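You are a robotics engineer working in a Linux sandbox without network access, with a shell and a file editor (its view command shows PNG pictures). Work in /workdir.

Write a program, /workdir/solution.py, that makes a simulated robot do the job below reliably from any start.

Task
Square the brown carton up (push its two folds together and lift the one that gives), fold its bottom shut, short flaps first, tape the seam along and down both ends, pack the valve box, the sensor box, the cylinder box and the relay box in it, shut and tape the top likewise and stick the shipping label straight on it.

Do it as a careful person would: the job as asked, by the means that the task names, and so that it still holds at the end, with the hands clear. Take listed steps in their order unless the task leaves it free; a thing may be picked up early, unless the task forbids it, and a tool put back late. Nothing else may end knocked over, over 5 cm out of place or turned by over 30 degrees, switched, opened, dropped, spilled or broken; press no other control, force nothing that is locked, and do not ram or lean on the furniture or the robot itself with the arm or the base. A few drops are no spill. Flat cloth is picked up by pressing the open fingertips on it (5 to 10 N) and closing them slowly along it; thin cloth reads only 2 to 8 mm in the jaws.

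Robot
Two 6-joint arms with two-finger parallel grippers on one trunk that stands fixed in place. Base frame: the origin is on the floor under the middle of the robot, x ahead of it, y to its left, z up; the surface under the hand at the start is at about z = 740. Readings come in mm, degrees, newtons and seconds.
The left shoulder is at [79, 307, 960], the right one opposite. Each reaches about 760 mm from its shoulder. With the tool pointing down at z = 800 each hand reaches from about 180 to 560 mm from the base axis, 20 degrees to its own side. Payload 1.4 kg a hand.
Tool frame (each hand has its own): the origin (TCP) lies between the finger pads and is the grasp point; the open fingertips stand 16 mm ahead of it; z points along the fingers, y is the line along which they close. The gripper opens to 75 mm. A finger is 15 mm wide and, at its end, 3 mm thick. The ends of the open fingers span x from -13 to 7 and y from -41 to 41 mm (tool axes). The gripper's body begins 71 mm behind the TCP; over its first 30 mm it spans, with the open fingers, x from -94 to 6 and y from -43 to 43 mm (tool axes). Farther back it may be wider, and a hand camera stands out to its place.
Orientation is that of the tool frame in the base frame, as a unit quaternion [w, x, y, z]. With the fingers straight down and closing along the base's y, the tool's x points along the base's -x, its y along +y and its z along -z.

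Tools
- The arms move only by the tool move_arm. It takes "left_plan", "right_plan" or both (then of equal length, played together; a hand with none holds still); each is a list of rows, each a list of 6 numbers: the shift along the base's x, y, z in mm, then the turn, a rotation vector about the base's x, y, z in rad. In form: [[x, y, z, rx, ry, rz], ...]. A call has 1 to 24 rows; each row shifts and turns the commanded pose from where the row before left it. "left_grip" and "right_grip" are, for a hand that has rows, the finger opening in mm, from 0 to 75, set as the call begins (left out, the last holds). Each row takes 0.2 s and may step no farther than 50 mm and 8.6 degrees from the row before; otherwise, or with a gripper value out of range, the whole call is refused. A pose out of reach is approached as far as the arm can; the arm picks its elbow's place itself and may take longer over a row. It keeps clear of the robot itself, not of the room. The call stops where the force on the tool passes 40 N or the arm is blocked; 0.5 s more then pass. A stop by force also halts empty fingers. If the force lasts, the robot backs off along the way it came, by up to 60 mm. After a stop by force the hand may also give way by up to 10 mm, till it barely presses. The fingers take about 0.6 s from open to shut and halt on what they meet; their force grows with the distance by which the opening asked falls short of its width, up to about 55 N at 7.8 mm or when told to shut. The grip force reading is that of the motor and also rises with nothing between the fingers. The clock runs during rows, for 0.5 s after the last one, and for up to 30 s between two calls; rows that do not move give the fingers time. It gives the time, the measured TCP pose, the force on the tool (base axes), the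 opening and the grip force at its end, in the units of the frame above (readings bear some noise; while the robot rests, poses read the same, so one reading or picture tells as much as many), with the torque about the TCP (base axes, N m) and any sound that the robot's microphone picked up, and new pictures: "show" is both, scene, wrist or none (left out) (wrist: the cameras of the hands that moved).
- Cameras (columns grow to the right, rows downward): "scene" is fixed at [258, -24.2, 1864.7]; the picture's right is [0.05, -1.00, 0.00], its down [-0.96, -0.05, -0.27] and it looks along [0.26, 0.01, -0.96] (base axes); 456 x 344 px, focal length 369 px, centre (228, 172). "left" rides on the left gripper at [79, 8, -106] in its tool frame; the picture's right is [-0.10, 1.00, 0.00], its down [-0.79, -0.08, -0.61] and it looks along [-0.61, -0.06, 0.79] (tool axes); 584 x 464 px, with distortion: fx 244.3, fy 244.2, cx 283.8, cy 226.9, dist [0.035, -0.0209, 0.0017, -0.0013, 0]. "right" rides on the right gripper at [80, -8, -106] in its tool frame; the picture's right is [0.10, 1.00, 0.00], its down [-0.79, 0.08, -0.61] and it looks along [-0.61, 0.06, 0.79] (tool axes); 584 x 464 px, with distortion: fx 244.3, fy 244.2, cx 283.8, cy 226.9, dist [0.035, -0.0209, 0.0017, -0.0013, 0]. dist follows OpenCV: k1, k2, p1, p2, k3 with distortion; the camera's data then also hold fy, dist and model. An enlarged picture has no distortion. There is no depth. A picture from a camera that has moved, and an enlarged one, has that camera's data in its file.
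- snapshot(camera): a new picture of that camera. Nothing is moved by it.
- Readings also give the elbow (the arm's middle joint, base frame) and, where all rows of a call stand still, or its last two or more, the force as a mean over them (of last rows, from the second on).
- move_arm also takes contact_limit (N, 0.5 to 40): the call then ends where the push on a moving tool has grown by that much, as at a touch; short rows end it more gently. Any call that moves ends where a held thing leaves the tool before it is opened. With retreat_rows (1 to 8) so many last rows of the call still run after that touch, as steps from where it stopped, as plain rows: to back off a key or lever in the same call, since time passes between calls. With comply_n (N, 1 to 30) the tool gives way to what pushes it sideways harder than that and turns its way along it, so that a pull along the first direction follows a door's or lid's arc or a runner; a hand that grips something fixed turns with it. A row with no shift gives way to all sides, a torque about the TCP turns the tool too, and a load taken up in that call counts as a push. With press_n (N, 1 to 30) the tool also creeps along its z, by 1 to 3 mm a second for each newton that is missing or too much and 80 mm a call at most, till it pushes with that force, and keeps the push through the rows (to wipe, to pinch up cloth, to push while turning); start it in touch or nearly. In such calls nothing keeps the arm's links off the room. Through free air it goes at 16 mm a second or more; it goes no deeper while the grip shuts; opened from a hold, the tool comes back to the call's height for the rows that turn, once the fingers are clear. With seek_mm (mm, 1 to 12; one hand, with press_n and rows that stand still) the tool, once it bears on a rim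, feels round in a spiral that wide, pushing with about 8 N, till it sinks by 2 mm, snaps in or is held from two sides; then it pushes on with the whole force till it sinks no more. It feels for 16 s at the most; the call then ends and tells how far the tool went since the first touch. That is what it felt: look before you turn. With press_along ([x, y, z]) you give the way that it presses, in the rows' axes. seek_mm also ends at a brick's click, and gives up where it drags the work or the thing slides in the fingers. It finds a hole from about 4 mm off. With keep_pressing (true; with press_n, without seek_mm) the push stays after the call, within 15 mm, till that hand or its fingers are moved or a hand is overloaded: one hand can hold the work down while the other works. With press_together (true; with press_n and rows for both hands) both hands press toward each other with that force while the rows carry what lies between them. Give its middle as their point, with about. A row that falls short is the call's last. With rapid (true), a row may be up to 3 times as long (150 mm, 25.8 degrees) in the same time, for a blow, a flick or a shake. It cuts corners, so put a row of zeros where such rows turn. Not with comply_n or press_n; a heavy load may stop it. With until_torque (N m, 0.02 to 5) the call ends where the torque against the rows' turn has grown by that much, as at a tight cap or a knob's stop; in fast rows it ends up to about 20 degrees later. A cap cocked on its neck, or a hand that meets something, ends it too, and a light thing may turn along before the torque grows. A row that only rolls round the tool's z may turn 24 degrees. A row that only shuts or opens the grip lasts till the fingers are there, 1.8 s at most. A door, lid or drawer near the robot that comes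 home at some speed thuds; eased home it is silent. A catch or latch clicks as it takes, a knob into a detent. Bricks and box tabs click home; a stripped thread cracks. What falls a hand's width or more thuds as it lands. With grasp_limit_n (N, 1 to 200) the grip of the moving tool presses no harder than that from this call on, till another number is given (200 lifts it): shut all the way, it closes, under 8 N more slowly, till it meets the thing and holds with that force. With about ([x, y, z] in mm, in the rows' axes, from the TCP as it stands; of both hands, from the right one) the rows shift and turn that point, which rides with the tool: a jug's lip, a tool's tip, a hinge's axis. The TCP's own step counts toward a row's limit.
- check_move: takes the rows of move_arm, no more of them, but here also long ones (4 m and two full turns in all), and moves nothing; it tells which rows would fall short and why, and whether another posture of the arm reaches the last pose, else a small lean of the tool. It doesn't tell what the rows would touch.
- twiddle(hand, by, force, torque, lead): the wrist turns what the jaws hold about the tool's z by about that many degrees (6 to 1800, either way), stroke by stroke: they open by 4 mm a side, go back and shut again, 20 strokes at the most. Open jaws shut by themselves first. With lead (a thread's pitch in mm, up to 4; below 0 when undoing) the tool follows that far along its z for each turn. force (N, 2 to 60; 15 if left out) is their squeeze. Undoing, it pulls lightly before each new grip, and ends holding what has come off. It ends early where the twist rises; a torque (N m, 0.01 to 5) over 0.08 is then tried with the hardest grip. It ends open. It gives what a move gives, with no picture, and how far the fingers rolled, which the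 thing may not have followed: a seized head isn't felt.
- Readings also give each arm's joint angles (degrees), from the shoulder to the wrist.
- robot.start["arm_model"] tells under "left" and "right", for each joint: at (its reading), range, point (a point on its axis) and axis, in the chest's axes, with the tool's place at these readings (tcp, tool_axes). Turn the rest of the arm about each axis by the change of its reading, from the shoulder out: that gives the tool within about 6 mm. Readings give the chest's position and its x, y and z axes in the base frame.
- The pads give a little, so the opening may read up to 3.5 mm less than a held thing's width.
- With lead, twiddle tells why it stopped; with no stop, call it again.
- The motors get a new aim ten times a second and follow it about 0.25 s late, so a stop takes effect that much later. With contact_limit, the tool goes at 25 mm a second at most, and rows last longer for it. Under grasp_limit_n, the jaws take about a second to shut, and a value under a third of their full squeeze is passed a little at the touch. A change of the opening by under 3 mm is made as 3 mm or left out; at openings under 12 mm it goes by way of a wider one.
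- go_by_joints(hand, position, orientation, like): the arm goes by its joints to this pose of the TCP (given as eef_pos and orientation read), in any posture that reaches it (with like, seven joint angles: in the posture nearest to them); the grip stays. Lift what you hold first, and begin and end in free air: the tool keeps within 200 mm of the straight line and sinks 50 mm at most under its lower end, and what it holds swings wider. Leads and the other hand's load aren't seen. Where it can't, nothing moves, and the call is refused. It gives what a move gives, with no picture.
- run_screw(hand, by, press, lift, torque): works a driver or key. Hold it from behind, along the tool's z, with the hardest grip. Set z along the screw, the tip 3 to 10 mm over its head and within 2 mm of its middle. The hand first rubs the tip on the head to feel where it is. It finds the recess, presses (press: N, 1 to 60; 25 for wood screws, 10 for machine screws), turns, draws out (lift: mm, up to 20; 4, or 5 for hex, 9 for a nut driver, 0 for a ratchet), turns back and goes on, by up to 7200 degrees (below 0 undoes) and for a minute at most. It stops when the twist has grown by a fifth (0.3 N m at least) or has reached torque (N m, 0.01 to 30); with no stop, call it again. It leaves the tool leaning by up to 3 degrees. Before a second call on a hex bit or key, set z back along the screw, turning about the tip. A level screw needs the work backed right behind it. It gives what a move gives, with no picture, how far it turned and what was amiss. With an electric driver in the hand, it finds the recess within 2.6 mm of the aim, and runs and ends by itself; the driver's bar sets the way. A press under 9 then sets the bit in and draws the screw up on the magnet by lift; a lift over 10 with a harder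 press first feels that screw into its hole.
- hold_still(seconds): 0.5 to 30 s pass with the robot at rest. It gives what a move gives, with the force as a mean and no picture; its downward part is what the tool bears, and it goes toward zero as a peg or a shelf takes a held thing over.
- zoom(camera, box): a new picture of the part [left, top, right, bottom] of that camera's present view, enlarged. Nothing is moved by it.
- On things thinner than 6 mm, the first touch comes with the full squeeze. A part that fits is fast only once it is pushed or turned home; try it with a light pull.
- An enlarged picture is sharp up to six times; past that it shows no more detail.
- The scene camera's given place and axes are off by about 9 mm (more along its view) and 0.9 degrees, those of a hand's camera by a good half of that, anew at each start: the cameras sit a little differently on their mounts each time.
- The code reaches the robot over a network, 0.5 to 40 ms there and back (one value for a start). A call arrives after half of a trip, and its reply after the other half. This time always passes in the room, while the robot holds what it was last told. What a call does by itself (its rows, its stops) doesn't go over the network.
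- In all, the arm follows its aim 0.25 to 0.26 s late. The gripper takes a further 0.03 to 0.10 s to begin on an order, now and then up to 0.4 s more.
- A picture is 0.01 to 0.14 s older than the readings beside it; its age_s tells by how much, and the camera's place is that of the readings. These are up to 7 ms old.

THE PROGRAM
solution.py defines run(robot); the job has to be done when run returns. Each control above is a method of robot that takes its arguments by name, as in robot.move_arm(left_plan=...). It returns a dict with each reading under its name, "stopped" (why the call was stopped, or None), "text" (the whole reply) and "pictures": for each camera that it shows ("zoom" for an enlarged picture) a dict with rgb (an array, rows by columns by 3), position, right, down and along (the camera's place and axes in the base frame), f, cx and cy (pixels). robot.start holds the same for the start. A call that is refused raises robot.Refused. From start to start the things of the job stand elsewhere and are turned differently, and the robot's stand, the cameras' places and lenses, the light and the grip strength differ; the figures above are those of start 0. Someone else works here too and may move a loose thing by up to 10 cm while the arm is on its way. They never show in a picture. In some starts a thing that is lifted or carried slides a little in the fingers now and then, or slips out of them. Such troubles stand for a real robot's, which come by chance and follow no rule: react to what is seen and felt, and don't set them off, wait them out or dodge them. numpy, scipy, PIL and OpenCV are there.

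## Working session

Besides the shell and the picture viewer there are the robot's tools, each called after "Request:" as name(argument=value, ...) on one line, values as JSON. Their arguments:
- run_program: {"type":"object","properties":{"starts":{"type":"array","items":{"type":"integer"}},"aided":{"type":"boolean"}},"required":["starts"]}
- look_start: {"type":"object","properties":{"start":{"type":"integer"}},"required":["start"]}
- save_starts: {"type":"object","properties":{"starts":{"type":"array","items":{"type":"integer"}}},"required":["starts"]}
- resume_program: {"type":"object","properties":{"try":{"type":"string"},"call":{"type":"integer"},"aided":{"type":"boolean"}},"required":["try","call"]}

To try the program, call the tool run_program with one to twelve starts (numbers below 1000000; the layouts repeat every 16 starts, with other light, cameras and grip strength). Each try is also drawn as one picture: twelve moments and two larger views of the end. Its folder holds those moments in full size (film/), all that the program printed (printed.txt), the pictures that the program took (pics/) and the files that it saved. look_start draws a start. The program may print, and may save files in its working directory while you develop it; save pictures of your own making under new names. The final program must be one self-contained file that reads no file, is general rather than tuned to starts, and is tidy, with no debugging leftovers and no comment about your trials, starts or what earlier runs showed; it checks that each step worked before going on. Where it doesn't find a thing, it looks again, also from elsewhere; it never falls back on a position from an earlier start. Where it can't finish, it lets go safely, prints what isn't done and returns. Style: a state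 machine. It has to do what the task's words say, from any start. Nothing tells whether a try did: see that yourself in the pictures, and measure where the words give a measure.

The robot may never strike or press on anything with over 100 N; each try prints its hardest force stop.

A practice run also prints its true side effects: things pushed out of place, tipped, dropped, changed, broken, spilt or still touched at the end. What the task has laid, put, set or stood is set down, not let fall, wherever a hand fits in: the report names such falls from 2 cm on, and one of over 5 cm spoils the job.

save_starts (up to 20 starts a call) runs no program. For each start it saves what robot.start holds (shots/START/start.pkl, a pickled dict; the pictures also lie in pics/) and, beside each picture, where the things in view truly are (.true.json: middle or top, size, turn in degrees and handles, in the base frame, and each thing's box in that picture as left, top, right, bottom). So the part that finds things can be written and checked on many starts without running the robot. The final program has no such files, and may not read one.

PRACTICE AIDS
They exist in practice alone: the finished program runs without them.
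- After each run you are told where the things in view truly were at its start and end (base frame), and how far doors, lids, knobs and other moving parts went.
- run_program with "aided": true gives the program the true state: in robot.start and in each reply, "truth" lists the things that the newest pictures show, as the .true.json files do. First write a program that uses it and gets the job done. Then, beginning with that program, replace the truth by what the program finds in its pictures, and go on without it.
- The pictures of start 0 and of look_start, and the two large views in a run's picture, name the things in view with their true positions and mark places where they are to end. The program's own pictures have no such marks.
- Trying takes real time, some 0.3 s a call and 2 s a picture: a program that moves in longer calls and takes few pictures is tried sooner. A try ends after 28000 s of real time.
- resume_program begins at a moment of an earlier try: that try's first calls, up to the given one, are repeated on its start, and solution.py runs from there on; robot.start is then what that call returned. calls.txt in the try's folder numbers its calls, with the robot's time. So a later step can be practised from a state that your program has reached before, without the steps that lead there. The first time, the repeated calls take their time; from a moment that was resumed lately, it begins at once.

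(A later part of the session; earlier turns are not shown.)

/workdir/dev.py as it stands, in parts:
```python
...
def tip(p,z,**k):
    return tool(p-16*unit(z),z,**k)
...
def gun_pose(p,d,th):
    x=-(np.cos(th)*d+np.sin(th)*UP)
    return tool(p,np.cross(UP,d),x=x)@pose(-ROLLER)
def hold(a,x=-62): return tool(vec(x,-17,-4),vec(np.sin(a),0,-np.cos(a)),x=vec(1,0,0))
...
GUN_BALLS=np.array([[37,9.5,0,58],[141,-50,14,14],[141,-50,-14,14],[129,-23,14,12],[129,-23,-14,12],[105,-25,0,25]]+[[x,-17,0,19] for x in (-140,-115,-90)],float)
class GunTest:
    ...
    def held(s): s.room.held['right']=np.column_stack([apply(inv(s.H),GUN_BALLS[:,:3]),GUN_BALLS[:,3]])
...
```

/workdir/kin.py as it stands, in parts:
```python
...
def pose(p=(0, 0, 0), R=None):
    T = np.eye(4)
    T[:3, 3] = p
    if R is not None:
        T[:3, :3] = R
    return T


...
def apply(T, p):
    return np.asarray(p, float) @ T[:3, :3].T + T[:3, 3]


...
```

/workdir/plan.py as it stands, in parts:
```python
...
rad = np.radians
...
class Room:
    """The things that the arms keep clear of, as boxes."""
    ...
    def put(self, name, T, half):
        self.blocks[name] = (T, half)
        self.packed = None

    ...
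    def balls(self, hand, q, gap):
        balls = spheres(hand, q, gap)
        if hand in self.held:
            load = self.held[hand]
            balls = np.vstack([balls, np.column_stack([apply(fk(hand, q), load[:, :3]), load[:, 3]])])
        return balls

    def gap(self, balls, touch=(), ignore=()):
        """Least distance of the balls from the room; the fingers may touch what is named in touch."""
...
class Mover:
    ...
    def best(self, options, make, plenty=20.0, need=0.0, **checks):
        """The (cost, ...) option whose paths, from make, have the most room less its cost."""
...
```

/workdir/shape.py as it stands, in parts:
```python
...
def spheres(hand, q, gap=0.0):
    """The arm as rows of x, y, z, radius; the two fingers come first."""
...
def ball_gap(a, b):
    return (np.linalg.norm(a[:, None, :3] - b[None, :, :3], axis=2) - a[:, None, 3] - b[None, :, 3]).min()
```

```bash
cd /workdir; ls runs/002_start0 runs/002_start0/pics runs/003_start5/pics runs/044_start5 runs/044_start5/pics; cat runs/044_start5/log.txt; cat runs/043_start5/log.txt
```

```text
runs/002_start0:
calls.txt
film
film.png
pics
printed.txt
solution.py

runs/002_start0/pics:
000_left.json
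000_left.png
000_right.json
000_right.png
000_scene.json
000_scene.png
001_zoom.json
001_zoom.png
002_zoom.json
002_zoom.png
003_zoom.json
003_zoom.png
004_zoom.json
004_zoom.png
005_zoom.json
005_zoom.png
006_zoom.json
006_zoom.png
007_zoom.json
007_zoom.png
008_right.json
008_right.png
008_scene.json
008_scene.png

runs/003_start5/pics:
000_left.json
000_left.png
000_right.json
000_right.png
000_scene.json
000_scene.png

runs/044_start5:
aims.pkl
calls.txt
film
film.png
log.txt
pics
printed.txt
solution.py

runs/044_start5/pics:
192_scene.json
192_scene.png
209_zoom.json
209_zoom.png
210_left.json
210_left.png
215_left.json
215_left.png
217_left.json
217_left.png
220_left.json
220_left.png
223_left.json
223_left.png
224_zoom.json
224_zoom.png
resumed 0.8000000000000718 /workdir/runs/043_start5/aims.pkl
[1]  carton [438. -85. 866.] yaw 126 cant -0 roll 180 shear 88 bb=90 fb=90 lb=99 rb=92
[-12.1  -7.4   2.9]
   [3] move_arm: heard: rip
[3] to [ 0.   0.  11.4] 80 [ 2.5 -0.5 -5. ] read [26.5 -1.9 11.9] F [ 0.8 -0.6 -5.2] true [22.8 -2.1 12.3] carton [ 0. -0. -0.] [90, 90]
   [4] move_arm: heard: rip
[4] to [20.   0.  11.9] 70 [ 2.5 -0.6 -5. ] read [55.8 -0.5 10.6] F [-0.4 -3.2 -7.2] true [50.5 -0.3 12.6] carton [ 0. -0. -0.] [90, 90]
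   [5] move_arm: heard: rip
[5] to [45.   0.  10.6] 60 [ 2.5 -3.2 -5. ] read [ 93.6 -15.3   9.5] F [-0.6 -3.5 -5.2] true [ 88.9 -17.5  12.8] carton [ 0. -0. -0.] [90, 90]
[6] to [70.   0.   9.5] 50 [ 2.5 -3.5 -5. ] read [130.9 -15.2 -14.8] F [-0.6 -1.5 -1.1] true [129.9 -19.3 -11.1] carton [ 0. -0. -0.] [90, 90]
[7] to [ 90.    0.  -14.8] 40 [ 2.5 -1.5 -5. ] read [144.4 -15.2 -44.9] F [-0.5 -0.7 -0.2] true [145.4 -23.7 -38.1] carton [ 0. -0.  0.] [90, 90]
[8] to [105.    0.  -44.9] 35 [ 2.5 -0.7 -5. ] read [154.2 -13.2 -75.6] F [-0.5 -1.1  0.3] true [156.7 -22.6 -68.8] carton [ 0. -0.  0.] [90, 90]
[9] to [118.   0.   9.] 35 [ 1.  -1.1 -4. ] read [149.6 -10.5 -30.7] F [0.5 0.9 1.1] true [147.6 -24.6 -27. ] carton [ 0. -0.  0.] [90, 90]
[10] to [126.   0.   0.] 35 [-1.  0. -3.] read [127.1   2.7 -17.5] F [-0.   0.5  0.1] true [126.3 -11.5 -12.7] carton [-1. -0. -0.] [90, 90]
[11] to [126.   0. -12.] 35 [-2.   0.5  0.1] read [110.2   8.   -2.1] F [-0.5  0.4 -0.2] true [110.4  -7.7   4. ] carton [-11.   2.   0.] [90, 90]
[12] to [126.   0. -24.] 35 [-2.   0.4 -0.2] read [109.    8.6 -11.4] F [-0.6  0.2 -0.8] true [110.2  -6.3  -5. ] carton [-16.   2.   0.] [90, 90]
[13] to [126.   0. -36.] 35 [-2.   0.2 -0.8] read [109.4   8.4 -27.2] F [-0.8 -0.  -1.5] true [111.   -6.8 -21. ] carton [-16.   2.   0.] [90, 90]
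[14] to [126.   0. -48.] 35 [-2.  -0.  -1.5] read [110.2  10.3 -41.8] F [-0.9 -0.7 -1.6] true [110.9  -4.1 -35.2] carton [-16.   2.   0.] [90, 90]
[15] to [126.   0. -56.] 35 [-2.  -0.7 -1.6] read [114.6   6.3 -51.4] F [-1.3 -1.  -1.8] true [115.7  -8.3 -45.3] carton [-16.   2.   0.] [90, 90]
[18] to [126.   0. -56.] 45 [-1.  0. -2.] read [120.8   6.  -66.8] F [-0.4 -0.2 -1.3] true [119.6  -5.8 -65.4] carton [-16.   2.   0.] [90, 90]
[19] to [128.7   0.  -56. ] 55 [-1.  0. -2.] read [117.8  11.7 -68.1] F [-0.3 -0.6 -1.1] true [115.2   2.5 -68.3] carton [-16.   2.   0.] [90, 90]
[20] to [133.2   0.  -56. ] 65 [-1.  0. -2.] read [124.9   9.7 -68.1] F [-0.2 -0.1 -1.6] true [118.7   1.8 -70.3] carton [-20.   2.   0.] [90, 90]
   [21] move_arm: heard: snap
[21] to [137.7   0.  -56. ] 75 [-1.  0. -2.] read [126.6  10.4 -68.2] F [ 0.   0.  -1.2] true [121.9   4.5 -74.2] carton [-37.   2.  -0.] [90, 90]
[23] to [170.   0. -56.] 75 [0. 0. 0.] read [166.4   8.8 -62.1] F [-0.  -0.9 -0.3] true [159.1   4.2 -68.4] carton [-37.   2.  -0.] [90, 90]
[25] to [170.   0.  40.] 75 [0. 0. 0.] read [170.3   2.5  33. ] F [0.2 0.9 1.1] true [162.2  -0.8  25.6] carton [-37.   2.  -0.] [90, 90]
[28] to [-190.   60.  100.] 75 [0. 0. 0.] read [-185.    63.8   96.5] F [ 0.  -0.7 -0.3] true [-179.2   60.5   91.8] carton [-37.   2.  -0.] [90, 90]
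resumed 0.7999999999999865 /workdir/runs/040_start5/aims.pkl
[1]  carton [438. -85. 866.] yaw 126 cant -0 roll -180 shear 87 bb=90 fb=90 lb=99 rb=92
[2] to [-155.    0.  -55.] 95 [0. 0. 0.] read [-150.1    6.6  -58.2] F [0.3 0.1 0.9] true [-161.    -1.9  -55.8] carton [ 0. -0.  0.] [90, 90]
[-10.8  -8.4   2.4]
[3] to [-140.    0.  -55.] 95 [0. 0. 0.] read [-136.9    6.1  -62.5] F [-0.  -0.5  1.2] true [-139.5    7.9  -64.1] carton [ 0. -0.  0.] [90, 90]
[4] to [-126.    0.  -55.] 95 [ 4.  -0.5  1.2] read [-121.6    0.9  -53.9] F [ 3.8 -1.3  0.9] true [-126.8    4.1  -54.9] carton [-0. -0.  0.] [90, 90]
   [6] move_arm: heard: rip
[6] to [-121.6    0.   -45. ] 95 [ 4.  -1.3  0.9] read [-121.2   -1.3  -49.6] F [3.7 0.3 2.6] true [-126.     1.1  -51.3] carton [-0. -0.  0.] [90, 90]
[7] to [-121.2    0.   -35. ] 95 [4.  0.3 2.6] read [-121.3   -1.7  -35.5] F [3.9 1.4 3.5] true [-126.3    0.8  -36.6] carton [-0. -0.  0.] [90, 90]
[8] to [-121.3    0.   -25. ] 95 [4.  1.4 3.5] read [-121.3   -1.   -25.2] F [4.  2.  3.9] true [-126.8    3.9  -26.8] carton [-0. -0.  0.] [90, 90]
   [9] move_arm: heard: rip
[9] to [-121.3    0.   -15. ] 95 [4.  2.  3.9] read [-120.9    0.6  -15.5] F [4.1 2.2 4.1] true [-125.1    3.7  -16.3] carton [-0. -0.  0.] [90, 90]
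[10] to [-120.9    0.    -5. ] 95 [4.  2.2 4.1] read [-121.     0.8   -5.1] F [4.2 2.2 4. ] true [-126.5    5.7   -6.7] carton [-0. -0.  0.] [90, 90]
   [11] move_arm: heard: rip
[11] to [-119.3    0.     6.5] 90 [ 4.5  0.  -0.3] read [-117.     0.3    4.4] F [4.4 0.5 0.4] true [-123.     2.9    4.1] carton [-0. -0.  0.] [90, 90]
[12] to [-114.5    0.    11.3] 90 [ 3.7  0.  -2.5] read [-116.6    1.7    4.2] F [ 3.9  1.6 -0.3] true [-122.4    3.8    3.8] carton [-0. -0.  0.] [90, 90]
[13] to [-108.    0.   13.] 90 [ 2.  0. -4.] read [-117.7    1.7    3.6] F [ 2.6  1.5 -1.5] true [-122.     2.8    3.5] carton [-0. -0.  0.] [90, 90]
[14] to [-95.    0.    3.6] 85 [ 2.6  1.5 -5. ] read [-115.6    6.4    1.5] F [ 4.1 -0.6 -5.7] true [-122.3    7.5    3.4] carton [-0. -0.  0.] [90, 90]
[15] to [-75.    0.    1.5] 85 [ 4.1 -0.6 -5. ] read [-111.7    1.5    2.5] F [ 6.6 -1.9 -5.1] true [-120.     5.9    4.6] carton [-0. -0.  0.] [90, 90]
   [16] move_arm: heard: rip
[16] to [-55.    0.    2.5] 85 [ 6.6 -1.9 -5. ] read [18.  -5.5 13.1] F [ 1.2  2.  -3.2] true [11.8 -4.1 11.5] carton [ 0. -0.  0.] [91, 90]
68.587724844653
   [19] move_arm: heard: rip
[19] to [-35.    0.   13.1] 85 [ 1.2  2.  -5. ] read [-1.5  8.3 11.2] F [-1.1  1.  -6. ] true [-2.3 10.7 11.4] carton [ 0. -0.  0.] [90, 90]
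49.07051406500918
[20] to [-15.    0.   11.2] 85 [-1.1  1.  -5. ] read [-13.8   4.8  11. ] F [-1.  -0.7 -6.4] true [-14.2   6.5  11.7] carton [ 0. -0.  0.] [90, 90]
[21] left off carton [438. -85. 866.] yaw 126 cant -0 roll 180 shear 88 bb=90 fb=90 lb=99 rb=92
[22] left off carton [438. -85. 866.] yaw 126 cant -0 roll 180 shear 88 bb=90 fb=90 lb=99 rb=92
```

```bash
cd /workdir; python3 mont.py v/a.png 3 1 runs/002_start0/pics/00[1-7]_zoom.png; cat mont.py; cat runs/044_start5/printed.txt | tail -30
```

```text
import sys
from PIL import Image, ImageDraw
import os
def mont(out, files, cols=2, scale=1.0):
    ims=[Image.open(f).convert('RGB') for f in files]
    if scale!=1: ims=[i.resize((int(i.width*scale),int(i.height*scale)),Image.LANCZOS) for i in ims]
    W=max(i.width for i in ims);H=max(i.height for i in ims)
    rows=(len(ims)+cols-1)//cols
    m=Image.new('RGB',(W*cols,H*rows))
    for k,i in enumerate(ims):
        m.paste(i,((k%cols)*W,(k//cols)*H))
        ImageDraw.Draw(m).text(((k%cols)*W+2,(k//cols)*H+2),os.path.basename(files[k])[:-4],fill=(255,255,0))
    m.save(out)
if __name__=='__main__':
    mont(sys.argv[1],sys.argv[4:],int(sys.argv[2]),float(sys.argv[3]))
```

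View /workdir/v/a.png

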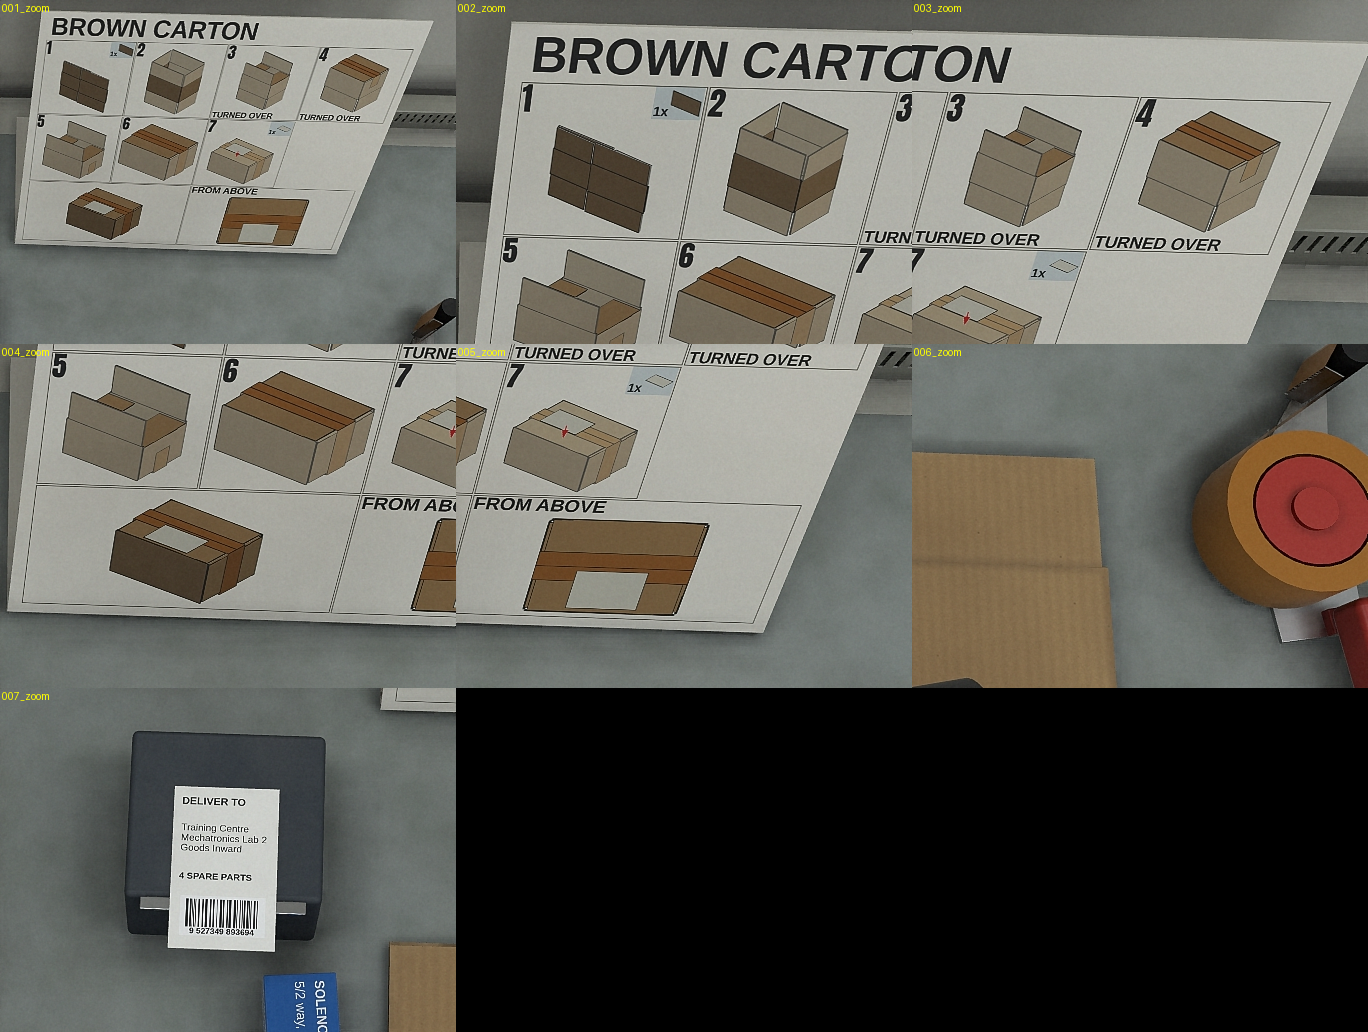

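View /workdir/runs/044_start5/film.png

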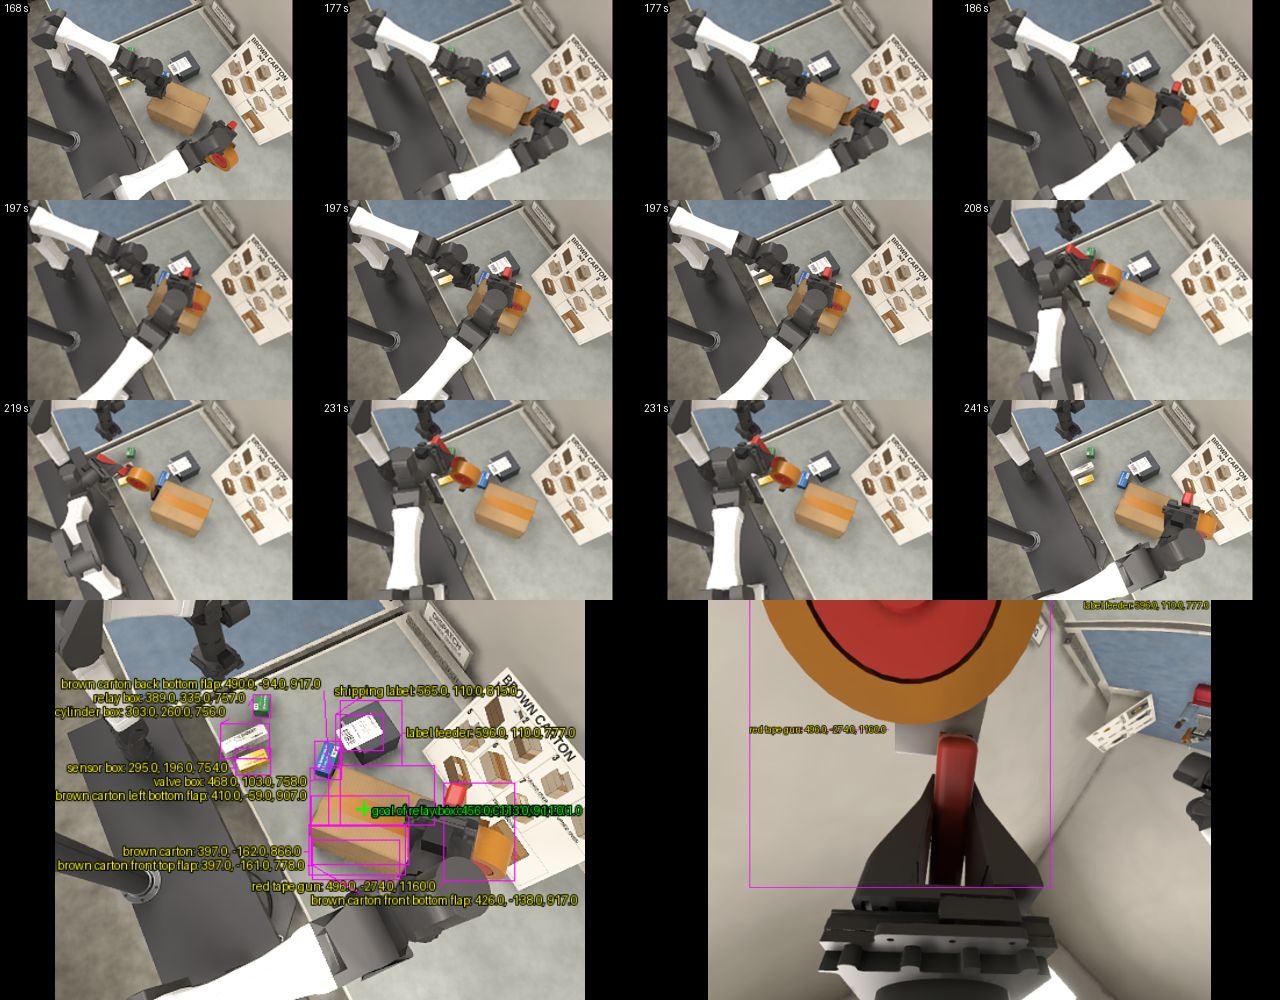

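```bash
cd /workdir; cat > s1.py <<'E'
import sys
from dev import *
room=Room(); H=hold(rad(15),-55)
room.held['right']=np.column_stack([apply(inv(H),GUN_BALLS[:,:3]),GUN_BALLS[:,3]])
def study(x,y,yaw,z0,the):
    d=rz(rad(yaw))[:,0]; n=np.cross(UP,d); o=vec(x,y,z0)
    room.put('carton',pose(vec(x,y,(z0+740)/2),rz(rad(yaw))),vec(113,78,(z0-740)/2))
    def G(s,z,th): return gun_pose(o+s*d+z*UP,d,rad(th))@H
    path=[(-140,-55,93),(-126,12,92),(-40,12,75),(40,12,55),(110,12,the),(126,-60,the),(132,-60,58)]
    qs=[ik('right',G(*p)) for p in path]
    m=min(np.degrees(q[1]) for q in qs)
    if m<2: return m,-99,None
    R=[room.balls('right',q[0],22) for q in qs[-3:]]
    m=min(m,min(room.gap(b,ignore=('carton',)) for b in R)/2)
    R=np.vstack(R); best=(-99,None)
    for s,k in ((90,-60),(40,-60),(-10,-55)):
      for az in (-90,-70,-50,-30,-10,10):
        for lean in (25,40,55):
          z=-np.sin(rad(lean))*(rz(rad(az))@d)-np.cos(rad(lean))*UP
          for xd in (-n,UP,d,-d):
            T=tip(o+s*d+k*n,z,x=xd+.01); q,ml=ik('left',T)
            if 3*np.degrees(ml)<max(best[0],9): continue
            b=spheres('left',q,0); v=min(3*np.degrees(ml),ball_gap(b,R),room.gap(b[4:],touch=('carton',))+15)
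            if v>best[0]: best=(v,(s,k,az,lean,xd@np.array([d,n,UP]).T))
    return m,best[0],best[1]
if __name__=='__main__':
  for z0 in (918.5,845):
   for the in (20,35):
    print('z0',z0,'the',the)
    for x in (400,450,500):
      for y in (-250,-180,-110,-40):
        print(x,y,' '.join('%4d:%3.0f/%3.0f'%(yaw,*study(x,y,yaw,z0,the)[:2]) for yaw in (80,90,100,110,120,130,140,150,160)))
E
time python3 s1.py
```

```text
z0 918.5 the 20
400 -250   80:  6/-54   90:  9/-41  100: 13/-21  110: 16/  4  120: 19/ 17  130: 18/ 33  140:  5/ 37  150: -6/-99  160:-22/-99
400 -180   80:-15/-99   90:  7/-44  100: 11/-27  110: 14/  6  120: 18/ 27  130: 19/ 37  140: 19/ 37  150:  5/ 62  160: -7/-99
400 -110   80:-65/-99   90:-17/-99  100:  9/-17  110: 13/  9  120: 18/ 27  130: 19/ 37  140: 19/ 59  150: 19/ 62  160:  5/ 66
400 -40   80:-120/-99   90:-57/-99  100:-20/-99  110: 12/  3  120: 17/ 26  130: 19/ 32  140: 19/ 60  150: 19/ 62  160: 15/ 71
450 -250   80: 10/-99   90: 14/-54  100: 19/-48  110: 23/-21  120: 28/ 16  130: 17/ 18  140:  3/ 25  150:-14/-99  160:-38/-99
450 -180   80:-14/-99   90: 11/-47  100: 16/-45  110: 21/-10  120: 26/ 11  130: 22/ 25  140: 18/ 37  150:  3/ 37  160:-18/-99
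450 -110   80:-52/-99   90:-17/-99  100: 13/-41  110: 18/-12  120: 24/  6  130: 22/ 26  140: 20/ 45  150: 15/ 49  160: -7/-99
450 -40   80:-102/-99   90:-52/-99  100:-22/-99  110: 11/ -9  120: 23/  9  130: 22/ 32  140: 20/ 44  150: 17/ 59  160:  2/ 62
500 -250   80: 11/-99   90: 19/-99  100: 24/-54  110: 30/-33  120: 23/-21  130: 14/  6  140: -9/-99  150:-30/-99  160:-56/-99
500 -180   80:-22/-99   90: 11/-54  100: 21/-46  110: 26/-21  120: 28/ -5  130: 20/ 19  140: 10/ 25  150:-15/-99  160:-37/-99
500 -110   80:-55/-99   90:-25/-99  100:  9/-41  110: 24/-40  120: 30/ -2  130: 23/ 26  140: 14/ 33  150: -8/-99  160:-26/-99
500 -40   80:-95/-99   90:-58/-99  100:-28/-99  110:  6/-35  120: 24/ -2  130: 24/ 16  140: 15/ 33  150: -1/-99  160:-23/-99
z0 918.5 the 35
400 -250   80: 11/-60   90: 15/-51  100: 19/-20  110: 23/ -2  120: 26/ 17  130: 18/ 33  140:  9/ 35  150:  5/ 40  160:-22/-99
400 -180   80:  0/-99   90: 12/-48  100: 16/-32  110: 20/-13  120: 25/ 27  130: 29/ 35  140: 20/ 35  150: 10/ 62  160:  4/ 64
400 -110   80:-43/-99   90: -9/-99  100: 14/-40  110: 18/-18  120: 23/ 11  130: 29/ 33  140: 31/ 59  150: 21/ 62  160: 10/ 66
400 -40   80:-86/-99   90:-44/-99  100:-13/-99  110: 16/-25  120: 22/  1  130: 28/ 26  140: 32/ 60  150: 26/ 62  160: 18/ 71
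450 -250   80: 15/-99   90: 20/-57  100: 25/-52  110: 30/-32  120: 30/ 16  130: 19/ 18  140:  8/ 25  150:-14/-99  160:-38/-99
450 -180   80: -7/-99   90: 16/-49  100: 21/-48  110: 26/ -9  120: 32/ 27  130: 28/ 25  140: 20/ 35  150:  9/ 35  160:-18/-99
450 -110   80:-40/-99   90:-11/-99  100: 17/-41  110: 24/-30  120: 30/ -3  130: 31/ 26  140: 24/ 45  150: 15/ 49  160: -7/-99
450 -40   80:-80/-99   90:-43/-99  100:-15/-99  110: 14/-43  120: 27/-13  130: 31/ 14  140: 25/ 41  150: 17/ 59  160:  2/ 62
500 -250   80: 15/-99   90: 24/-99  100: 30/-54  110: 30/-31  120: 23/-21  130: 14/  6  140: -9/-99  150:-30/-99  160:-56/-99
500 -180   80:-15/-99   90: 14/-61  100: 26/-53  110: 32/-27  120: 28/ -3  130: 20/ 19  140: 10/ 25  150:-15/-99  160:-37/-99
500 -110   80:-45/-99   90:-18/-99  100: 13/-50  110: 26/-27  120: 30/-22  130: 23/ 26  140: 14/ 33  150: -8/-99  160:-26/-99
500 -40   80:-81/-99   90:-48/-99  100:-21/-99  110: 10/-41  120: 25/-28  130: 24/ -1  140: 15/ 26  150: -1/-99  160:-23/-99
z0 845 the 20
400 -250   80:  6/-44   90:  9/-41  100:  8/ -9  110: -0/  6  120:-10/ 25  130: -0/-99  140:-16/-99  150:-44/-99  160: -2/-99
400 -180   80:-12/-99   90:  7/-29  100:  8/  5  110: -0/ 19  120:-10/ 30  130:-18/ 37  140: -1/-99  150:-18/-99  160:-52/-99
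400 -110   80:-61/-99   90:-14/-99  100:  8/  2  110: -0/ 21  120:-10/ 32  130:-18/ 47  140:-18/ 59  150: -3/-99  160:-21/-99
400 -40   80:-116/-99   90:-54/-99  100:-18/-99  110: -0/  9  120:-10/ 27  130:-18/ 47  140:-18/ 68  150:-18/ 66  160: -5/-99
450 -250   80: 10/-54   90: 14/-41  100: 16/-24  110:  5/-19  120: -0/ 25  130: -6/-99  140:-26/-99  150:-80/-99  160:-112/-99
450 -180   80:-12/-99   90: 11/-44  100: 16/-21  110:  5/  9  120: -0/ 27  130: -3/ 25  140: -6/-99  150:-27/-99  160:-81/-99
450 -110   80:-49/-99   90:-16/-99  100: 13/-20  110:  5/  9  120: -0/ 27  130: -3/ 37  140: -9/ 53  150: -7/-99  160:-28/-99
450 -40   80:-98/-99   90:-50/-99  100:-21/-99  110:  5/  4  120: -0/ 25  130: -3/ 34  140: -9/ 57  150:-15/ 62  160: -8/-99
500 -250   80: 12/-99   90: 16/-54  100: 16/-48  110: 13/-21  120:  2/-19  130: -6/-99  140:-26/-99  150:-76/-99  160:-121/-99
500 -180   80:-21/-99   90: 11/-48  100: 15/-41  110: 15/-17  120:  3/  6  130: -0/ 19  140: -7/-99  150:-28/-99  160:-79/-99
500 -110   80:-53/-99   90:-24/-99  100:  9/-35  110: 16/-14  120:  4/  6  130: -0/ 32  140: -1/ 37  150: -8/-99  160:-29/-99
500 -40   80:-93/-99   90:-57/-99  100:-28/-99  110:  7/-12  120:  5/  9  130: -0/ 28  140: -1/ 37  150: -8/ 59  160: -9/-99
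z0 845 the 35
400 -250   80: 11/-51   90: 15/-46  100: 16/-15  110: 10/  6  120: -1/ 25  130: -3/ 33  140: -3/-99  150:-12/-99  160:-25/-99
400 -180   80:  8/-48   90: 12/-50  100: 15/-21  110: 10/  6  120: -1/ 28  130: -3/ 35  140: -3/ 38  150: -1/-99  160:-12/-99
400 -110   80:-32/-99   90:  8/-34  100: 14/-21  110: 10/  6  120: -1/ 27  130: -3/ 47  140: -3/ 59  150: -3/ 64  160: -0/-99
400 -40   80:-76/-99   90:-34/-99  100:  3/-15  110: 10/  6  120: -1/ 27  130: -3/ 47  140: -3/ 68  150: -3/ 66  160: -3/ 77
450 -250   80: 15/-54   90: 16/-51  100: 16/-42  110: 16/-23  120: 16/ 25  130: 11/ 25  140: -3/-99  150:-14/-99  160:-51/-99
450 -180   80: 10/-46   90: 15/-50  100: 16/-34  110: 16/-12  120: 16/ 27  130: 13/ 25  140:  8/ 39  150: -2/-99  160:-13/-99
450 -110   80:-30/-99   90:  5/-44  100: 16/-42  110: 16/-12  120: 15/ 10  130: 13/ 33  140:  8/ 53  150:  7/ 62  160: -1/-99
450 -40   80:-71/-99   90:-34/-99  100: -3/-99  110: 16/-13  120: 16/  8  130: 13/ 28  140:  8/ 57  150:  7/ 62  160:  9/ 66
500 -250   80: 15/-99   90: 16/-62  100: 16/-52  110: 16/-39  120: 16/-19  130: 15/  6  140:  1/-99  150:-12/-99  160:-38/-99
500 -180   80: -3/-99   90: 16/-51  100: 15/-48  110: 16/-13  120: 15/  1  130: 15/ 19  140: 15/ 33  150:  1/-99  160:-19/-99
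500 -110   80:-37/-99   90: -9/-99  100: 16/-48  110: 16/-24  120: 15/ -2  130: 16/ 26  140: 16/ 35  150: 14/ 35  160:-10/-99
500 -40   80:-73/-99   90:-40/-99  100:-13/-99  110: 15/-40  120: 15/ -5  130: 15/ 19  140: 15/ 35  150: 15/ 59  160: -7/-99
real	0m7.543s
user	0m7.572s
sys	0m0.072s
```

View /workdir/v/all.png

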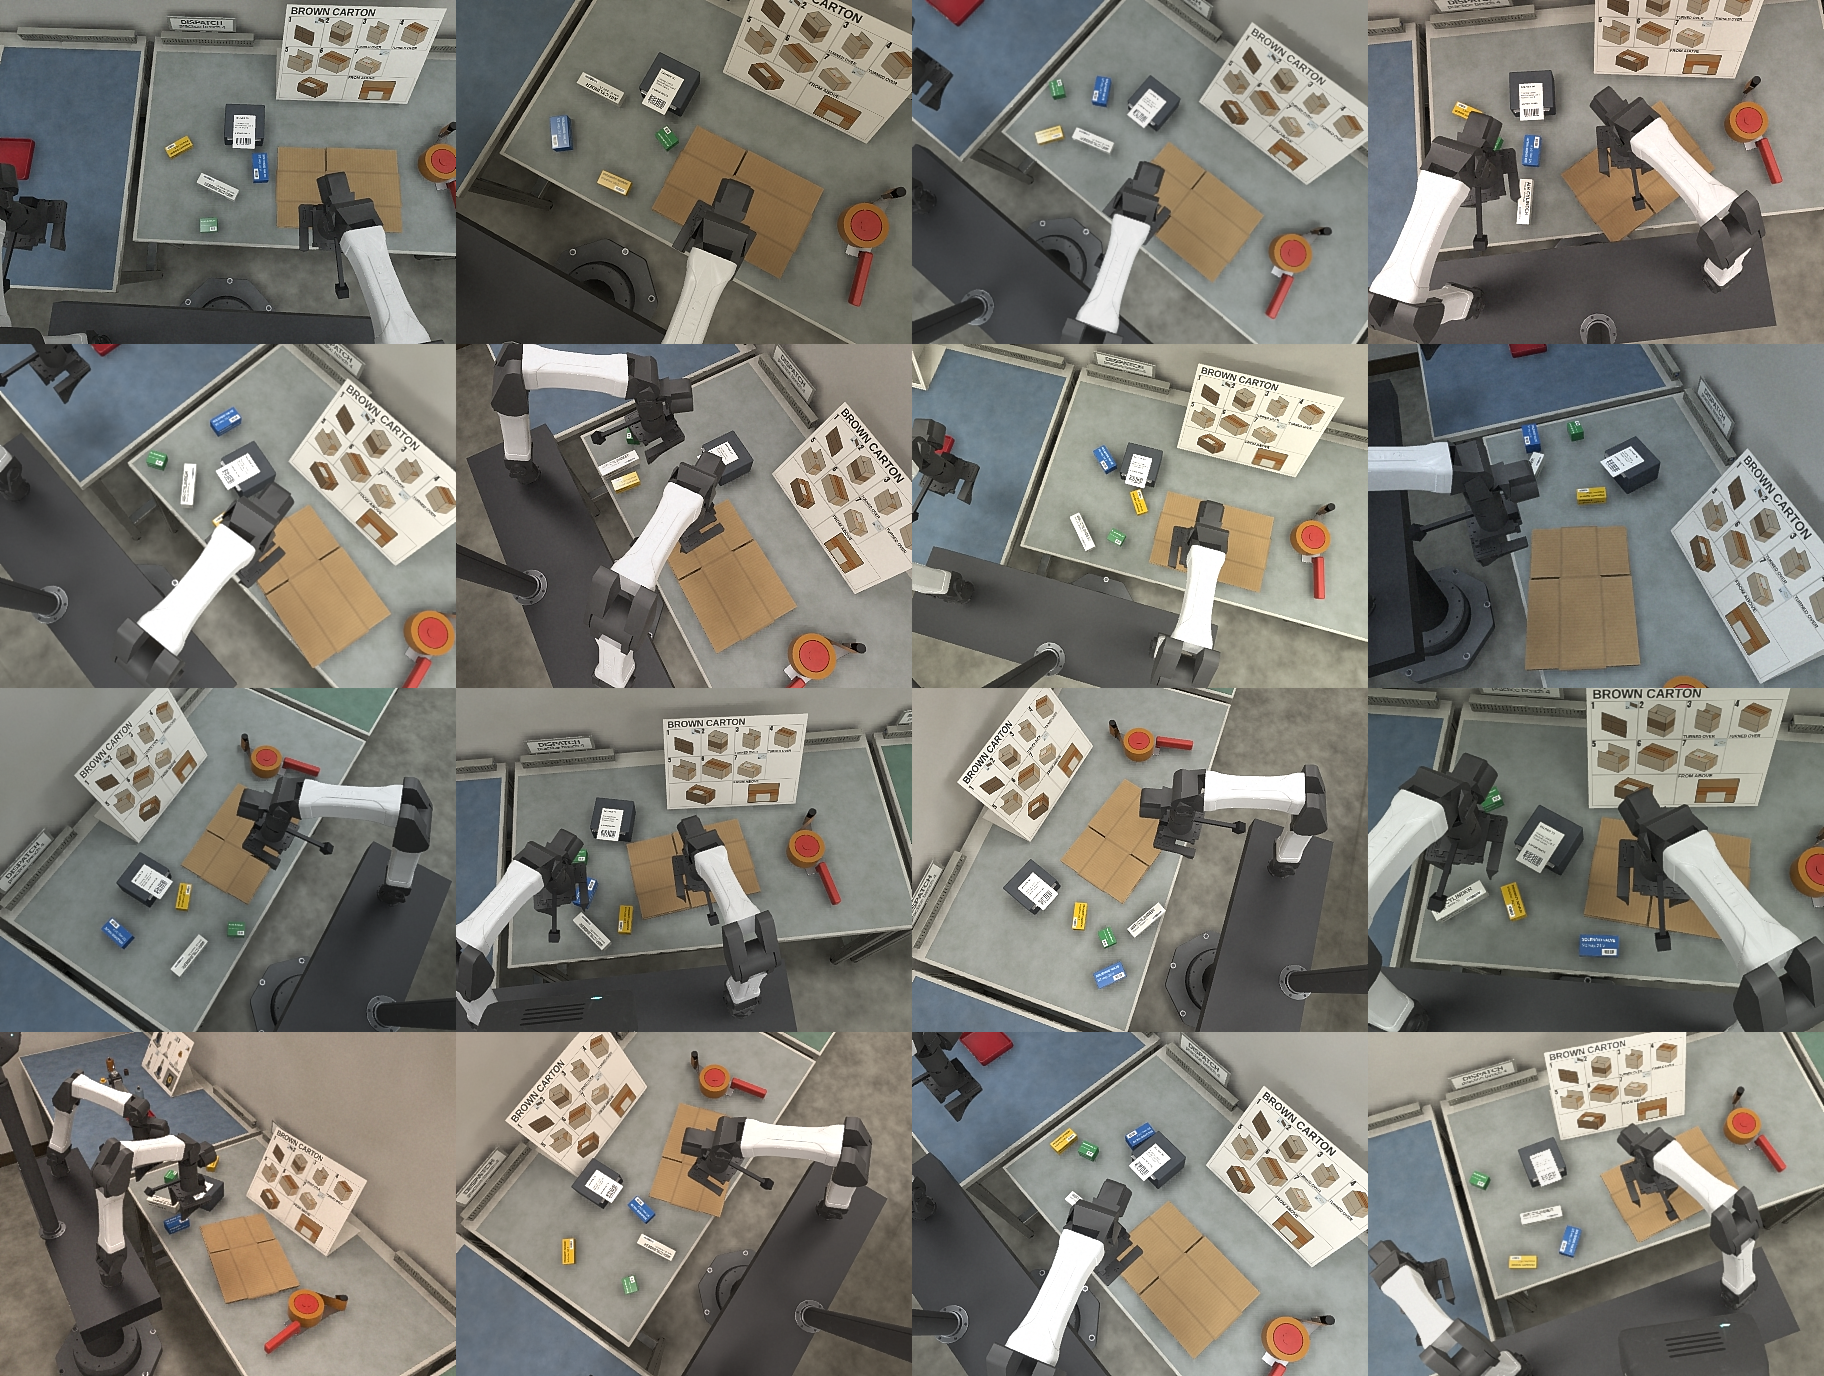

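```bash
cd /workdir; cat laymap.py; python3 laymap.py; python3 - <<'E'
import pickle
L=pickle.load(open('/workdir/layouts.pkl','rb'))
print(type(L), L[0].keys() if hasattr(L[0],'keys') else L[0])
E
```

```text
import json,glob,numpy as np,cv2,pickle
S=.36
def px(x,y): return (int((500-y)*S),int((900-x)*S))
tiles=[]; ALL={}
for n in range(16):
    th={}
    for f in glob.glob(f'shots/{n}/**/*.true.json',recursive=True):
        for t in json.load(open(f))['things']: th[t['name']]=t
    ALL[n]=th
    cam=pickle.load(open(f'shots/{n}/start.pkl','rb'))['pictures']['scene']
    v,u=np.mgrid[:int(780*S),:int(1300*S)]; P=np.dstack([900-v/S,500-u/S,740+0*u])-cam['position']; z=P@cam['along']
    im=cv2.remap(np.ascontiguousarray(cam['rgb'][...,::-1]),(cam['cx']+cam['f']*(P@cam['right'])/z).astype('f4'),(cam['cy']+cam['f']*(P@cam['down'])/z).astype('f4'),cv2.INTER_LINEAR)
    ov=im.copy()
    for x in range(200,900,100): cv2.line(ov,px(x,500),px(x,-800),(255,)*3 if x!=400 else (0,255,255))
    for y in range(-700,500,100): cv2.line(ov,px(100,y),px(900,y),(255,)*3 if y else (0,255,255))
    im=cv2.addWeighted(im,.65,ov,.35,0)
    cv2.putText(im,str(n),(5,20),0,.7,(0,255,255),2)
    tiles.append(im); print(n,th.get('red tape gun',{}).get('centre'),th.get('label feeder',{}).get('centre'),th.get('shipping label',{}).get('centre'),np.round(cam['position']))
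cv2.imwrite('v/a.png',np.vstack([np.hstack(tiles[i:i+4]) for i in range(0,16,4)]))
pickle.dump(ALL,open('layouts.pkl','wb'))
0 None None [665.0, -40.0, 815.0] [ 258.  -24. 1865.]
1 None None [665.0, 10.0, 815.0] [ 348. -231. 1875.]
2 None [696.0, 10.0, 777.0] [665.0, 10.0, 815.0] [ 357. -209. 1880.]
3 None [597.0, 117.0, 777.0] [566.0, 118.0, 815.0] [ 190.  -19. 1832.]
4 None [565.0, -43.0, 777.0] [535.0, -37.0, 815.0] [ 200. -360. 1849.]
5 None [596.0, 110.0, 777.0] [565.0, 110.0, 815.0] [ 239. -316. 1786.]
6 None None [565.0, -90.0, 815.0] [ 185. -200. 1890.]
7 None None [740.0, -58.0, 815.0] [ 429. -766. 1722.]
8 None [696.0, 10.0, 777.0] [665.0, 10.0, 815.0] [ 294.  202. 1846.]
9 None [655.0, 3.0, 777.0] [624.0, 10.0, 815.0] [ -44. -138. 2101.]
10 None None [712.0, -17.0, 815.0] [ 359.  145. 1899.]
11 None [478.0, 95.0, 777.0] [450.0, 108.0, 815.0] [ 119.  -45. 1753.]
12 None [524.0, 3.0, 777.0] [497.0, -13.0, 815.0] [  -60. -1267.  1992.]
13 None [713.0, 14.0, 777.0] [682.0, 13.0, 815.0] [ 309.  128. 1845.]
14 None [646.0, 10.0, 777.0] [615.0, 10.0, 815.0] [ 292. -325. 1838.]
15 None [636.0, 68.0, 777.0] [605.0, 66.0, 815.0] [  31.  110. 2150.]
<class 'dict'> dict_keys(['brown carton', 'valve box', 'brown carton inside', 'sensor box', 'cylinder box', 'relay box', 'shipping label', 'brown carton left bottom flap', 'brown carton front bottom flap', 'brown carton left wall', 'brown carton back bottom flap', 'brown carton back wall', 'brown carton left top flap', 'brown carton front top flap', 'brown carton back top flap'])
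```

View /workdir/v/a.png

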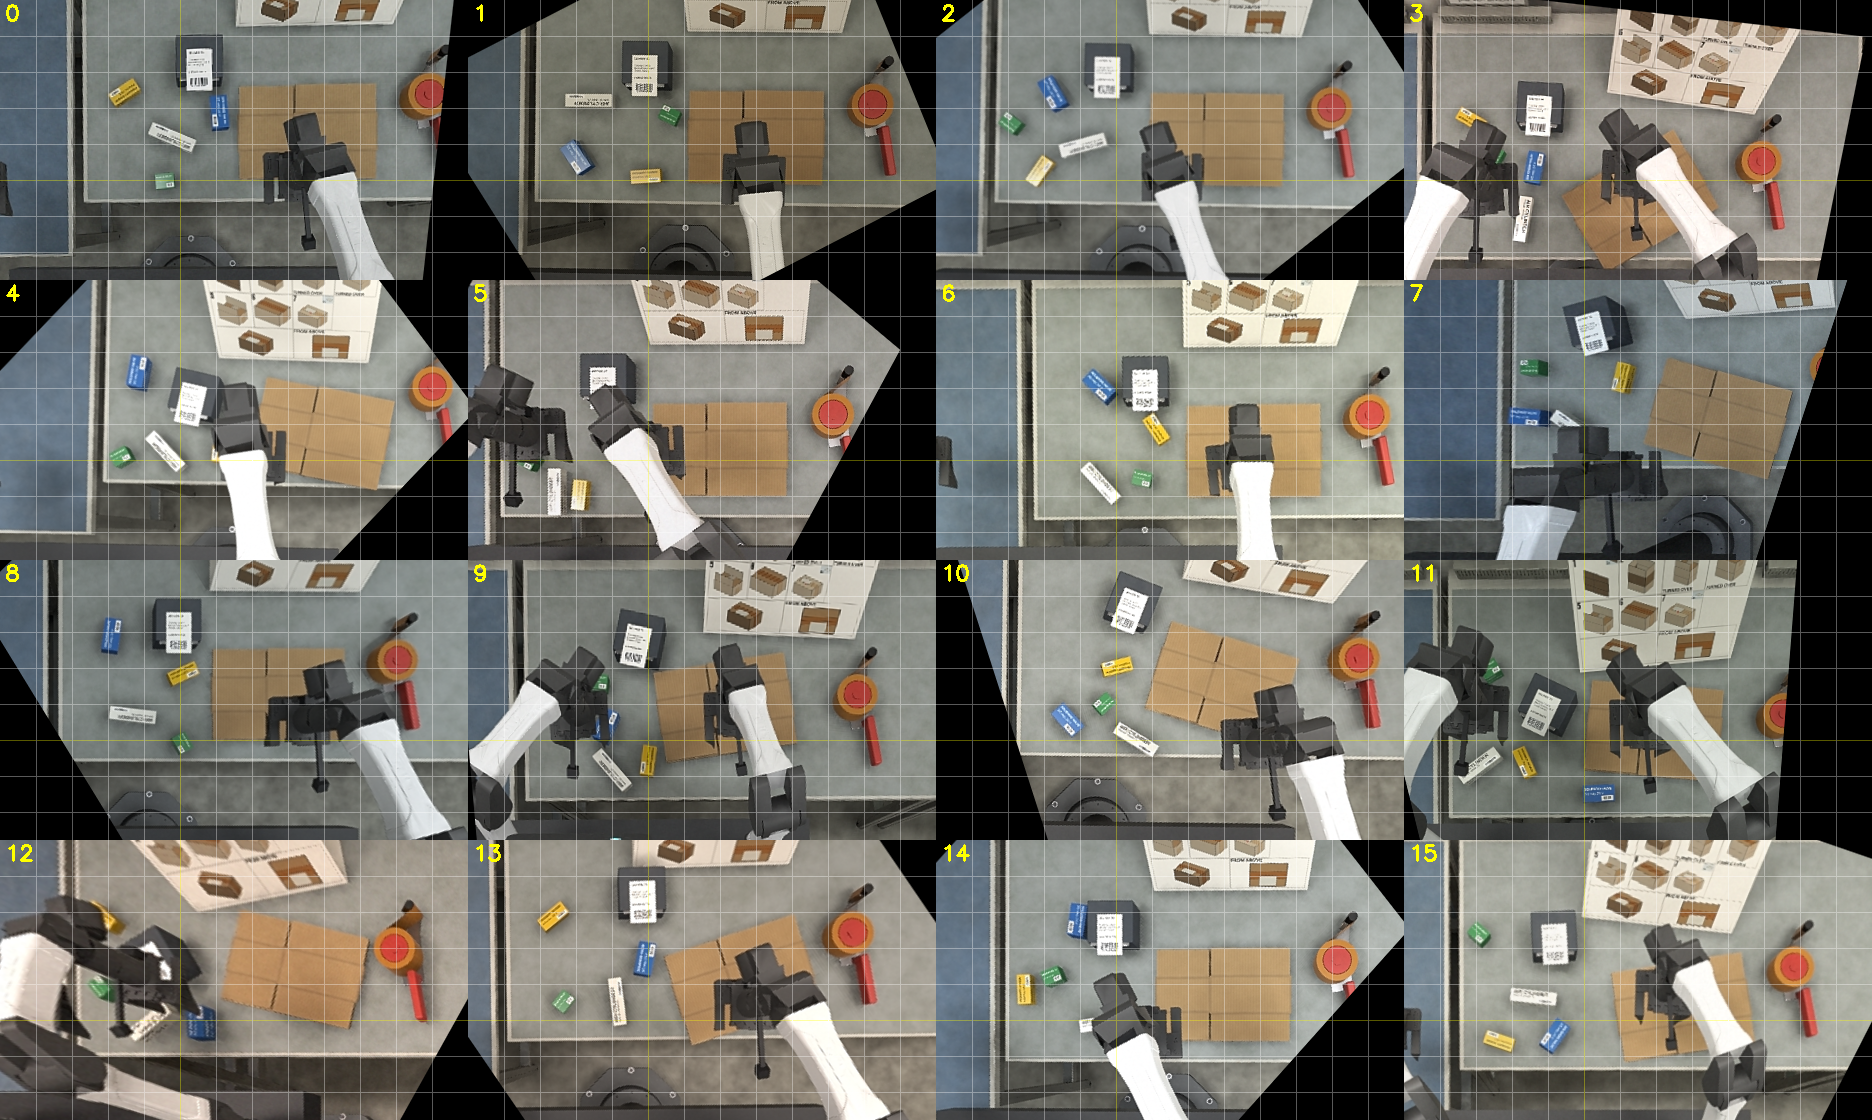

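```bash
cd /workdir; python3 mont.py v/a.png 3 1 runs/040_start5/pics/*_{left,right,zoom}.png runs/043_start5/pics/*_{right,zoom}.png; ls runs/040_start5/pics runs/043_start5/pics | grep png
```

```text
148_scene.png
163_zoom.png
164_left.png
165_right.png
166_scene.png
170_zoom.png
184_zoom.png
185_right.png
190_zoom.png
```

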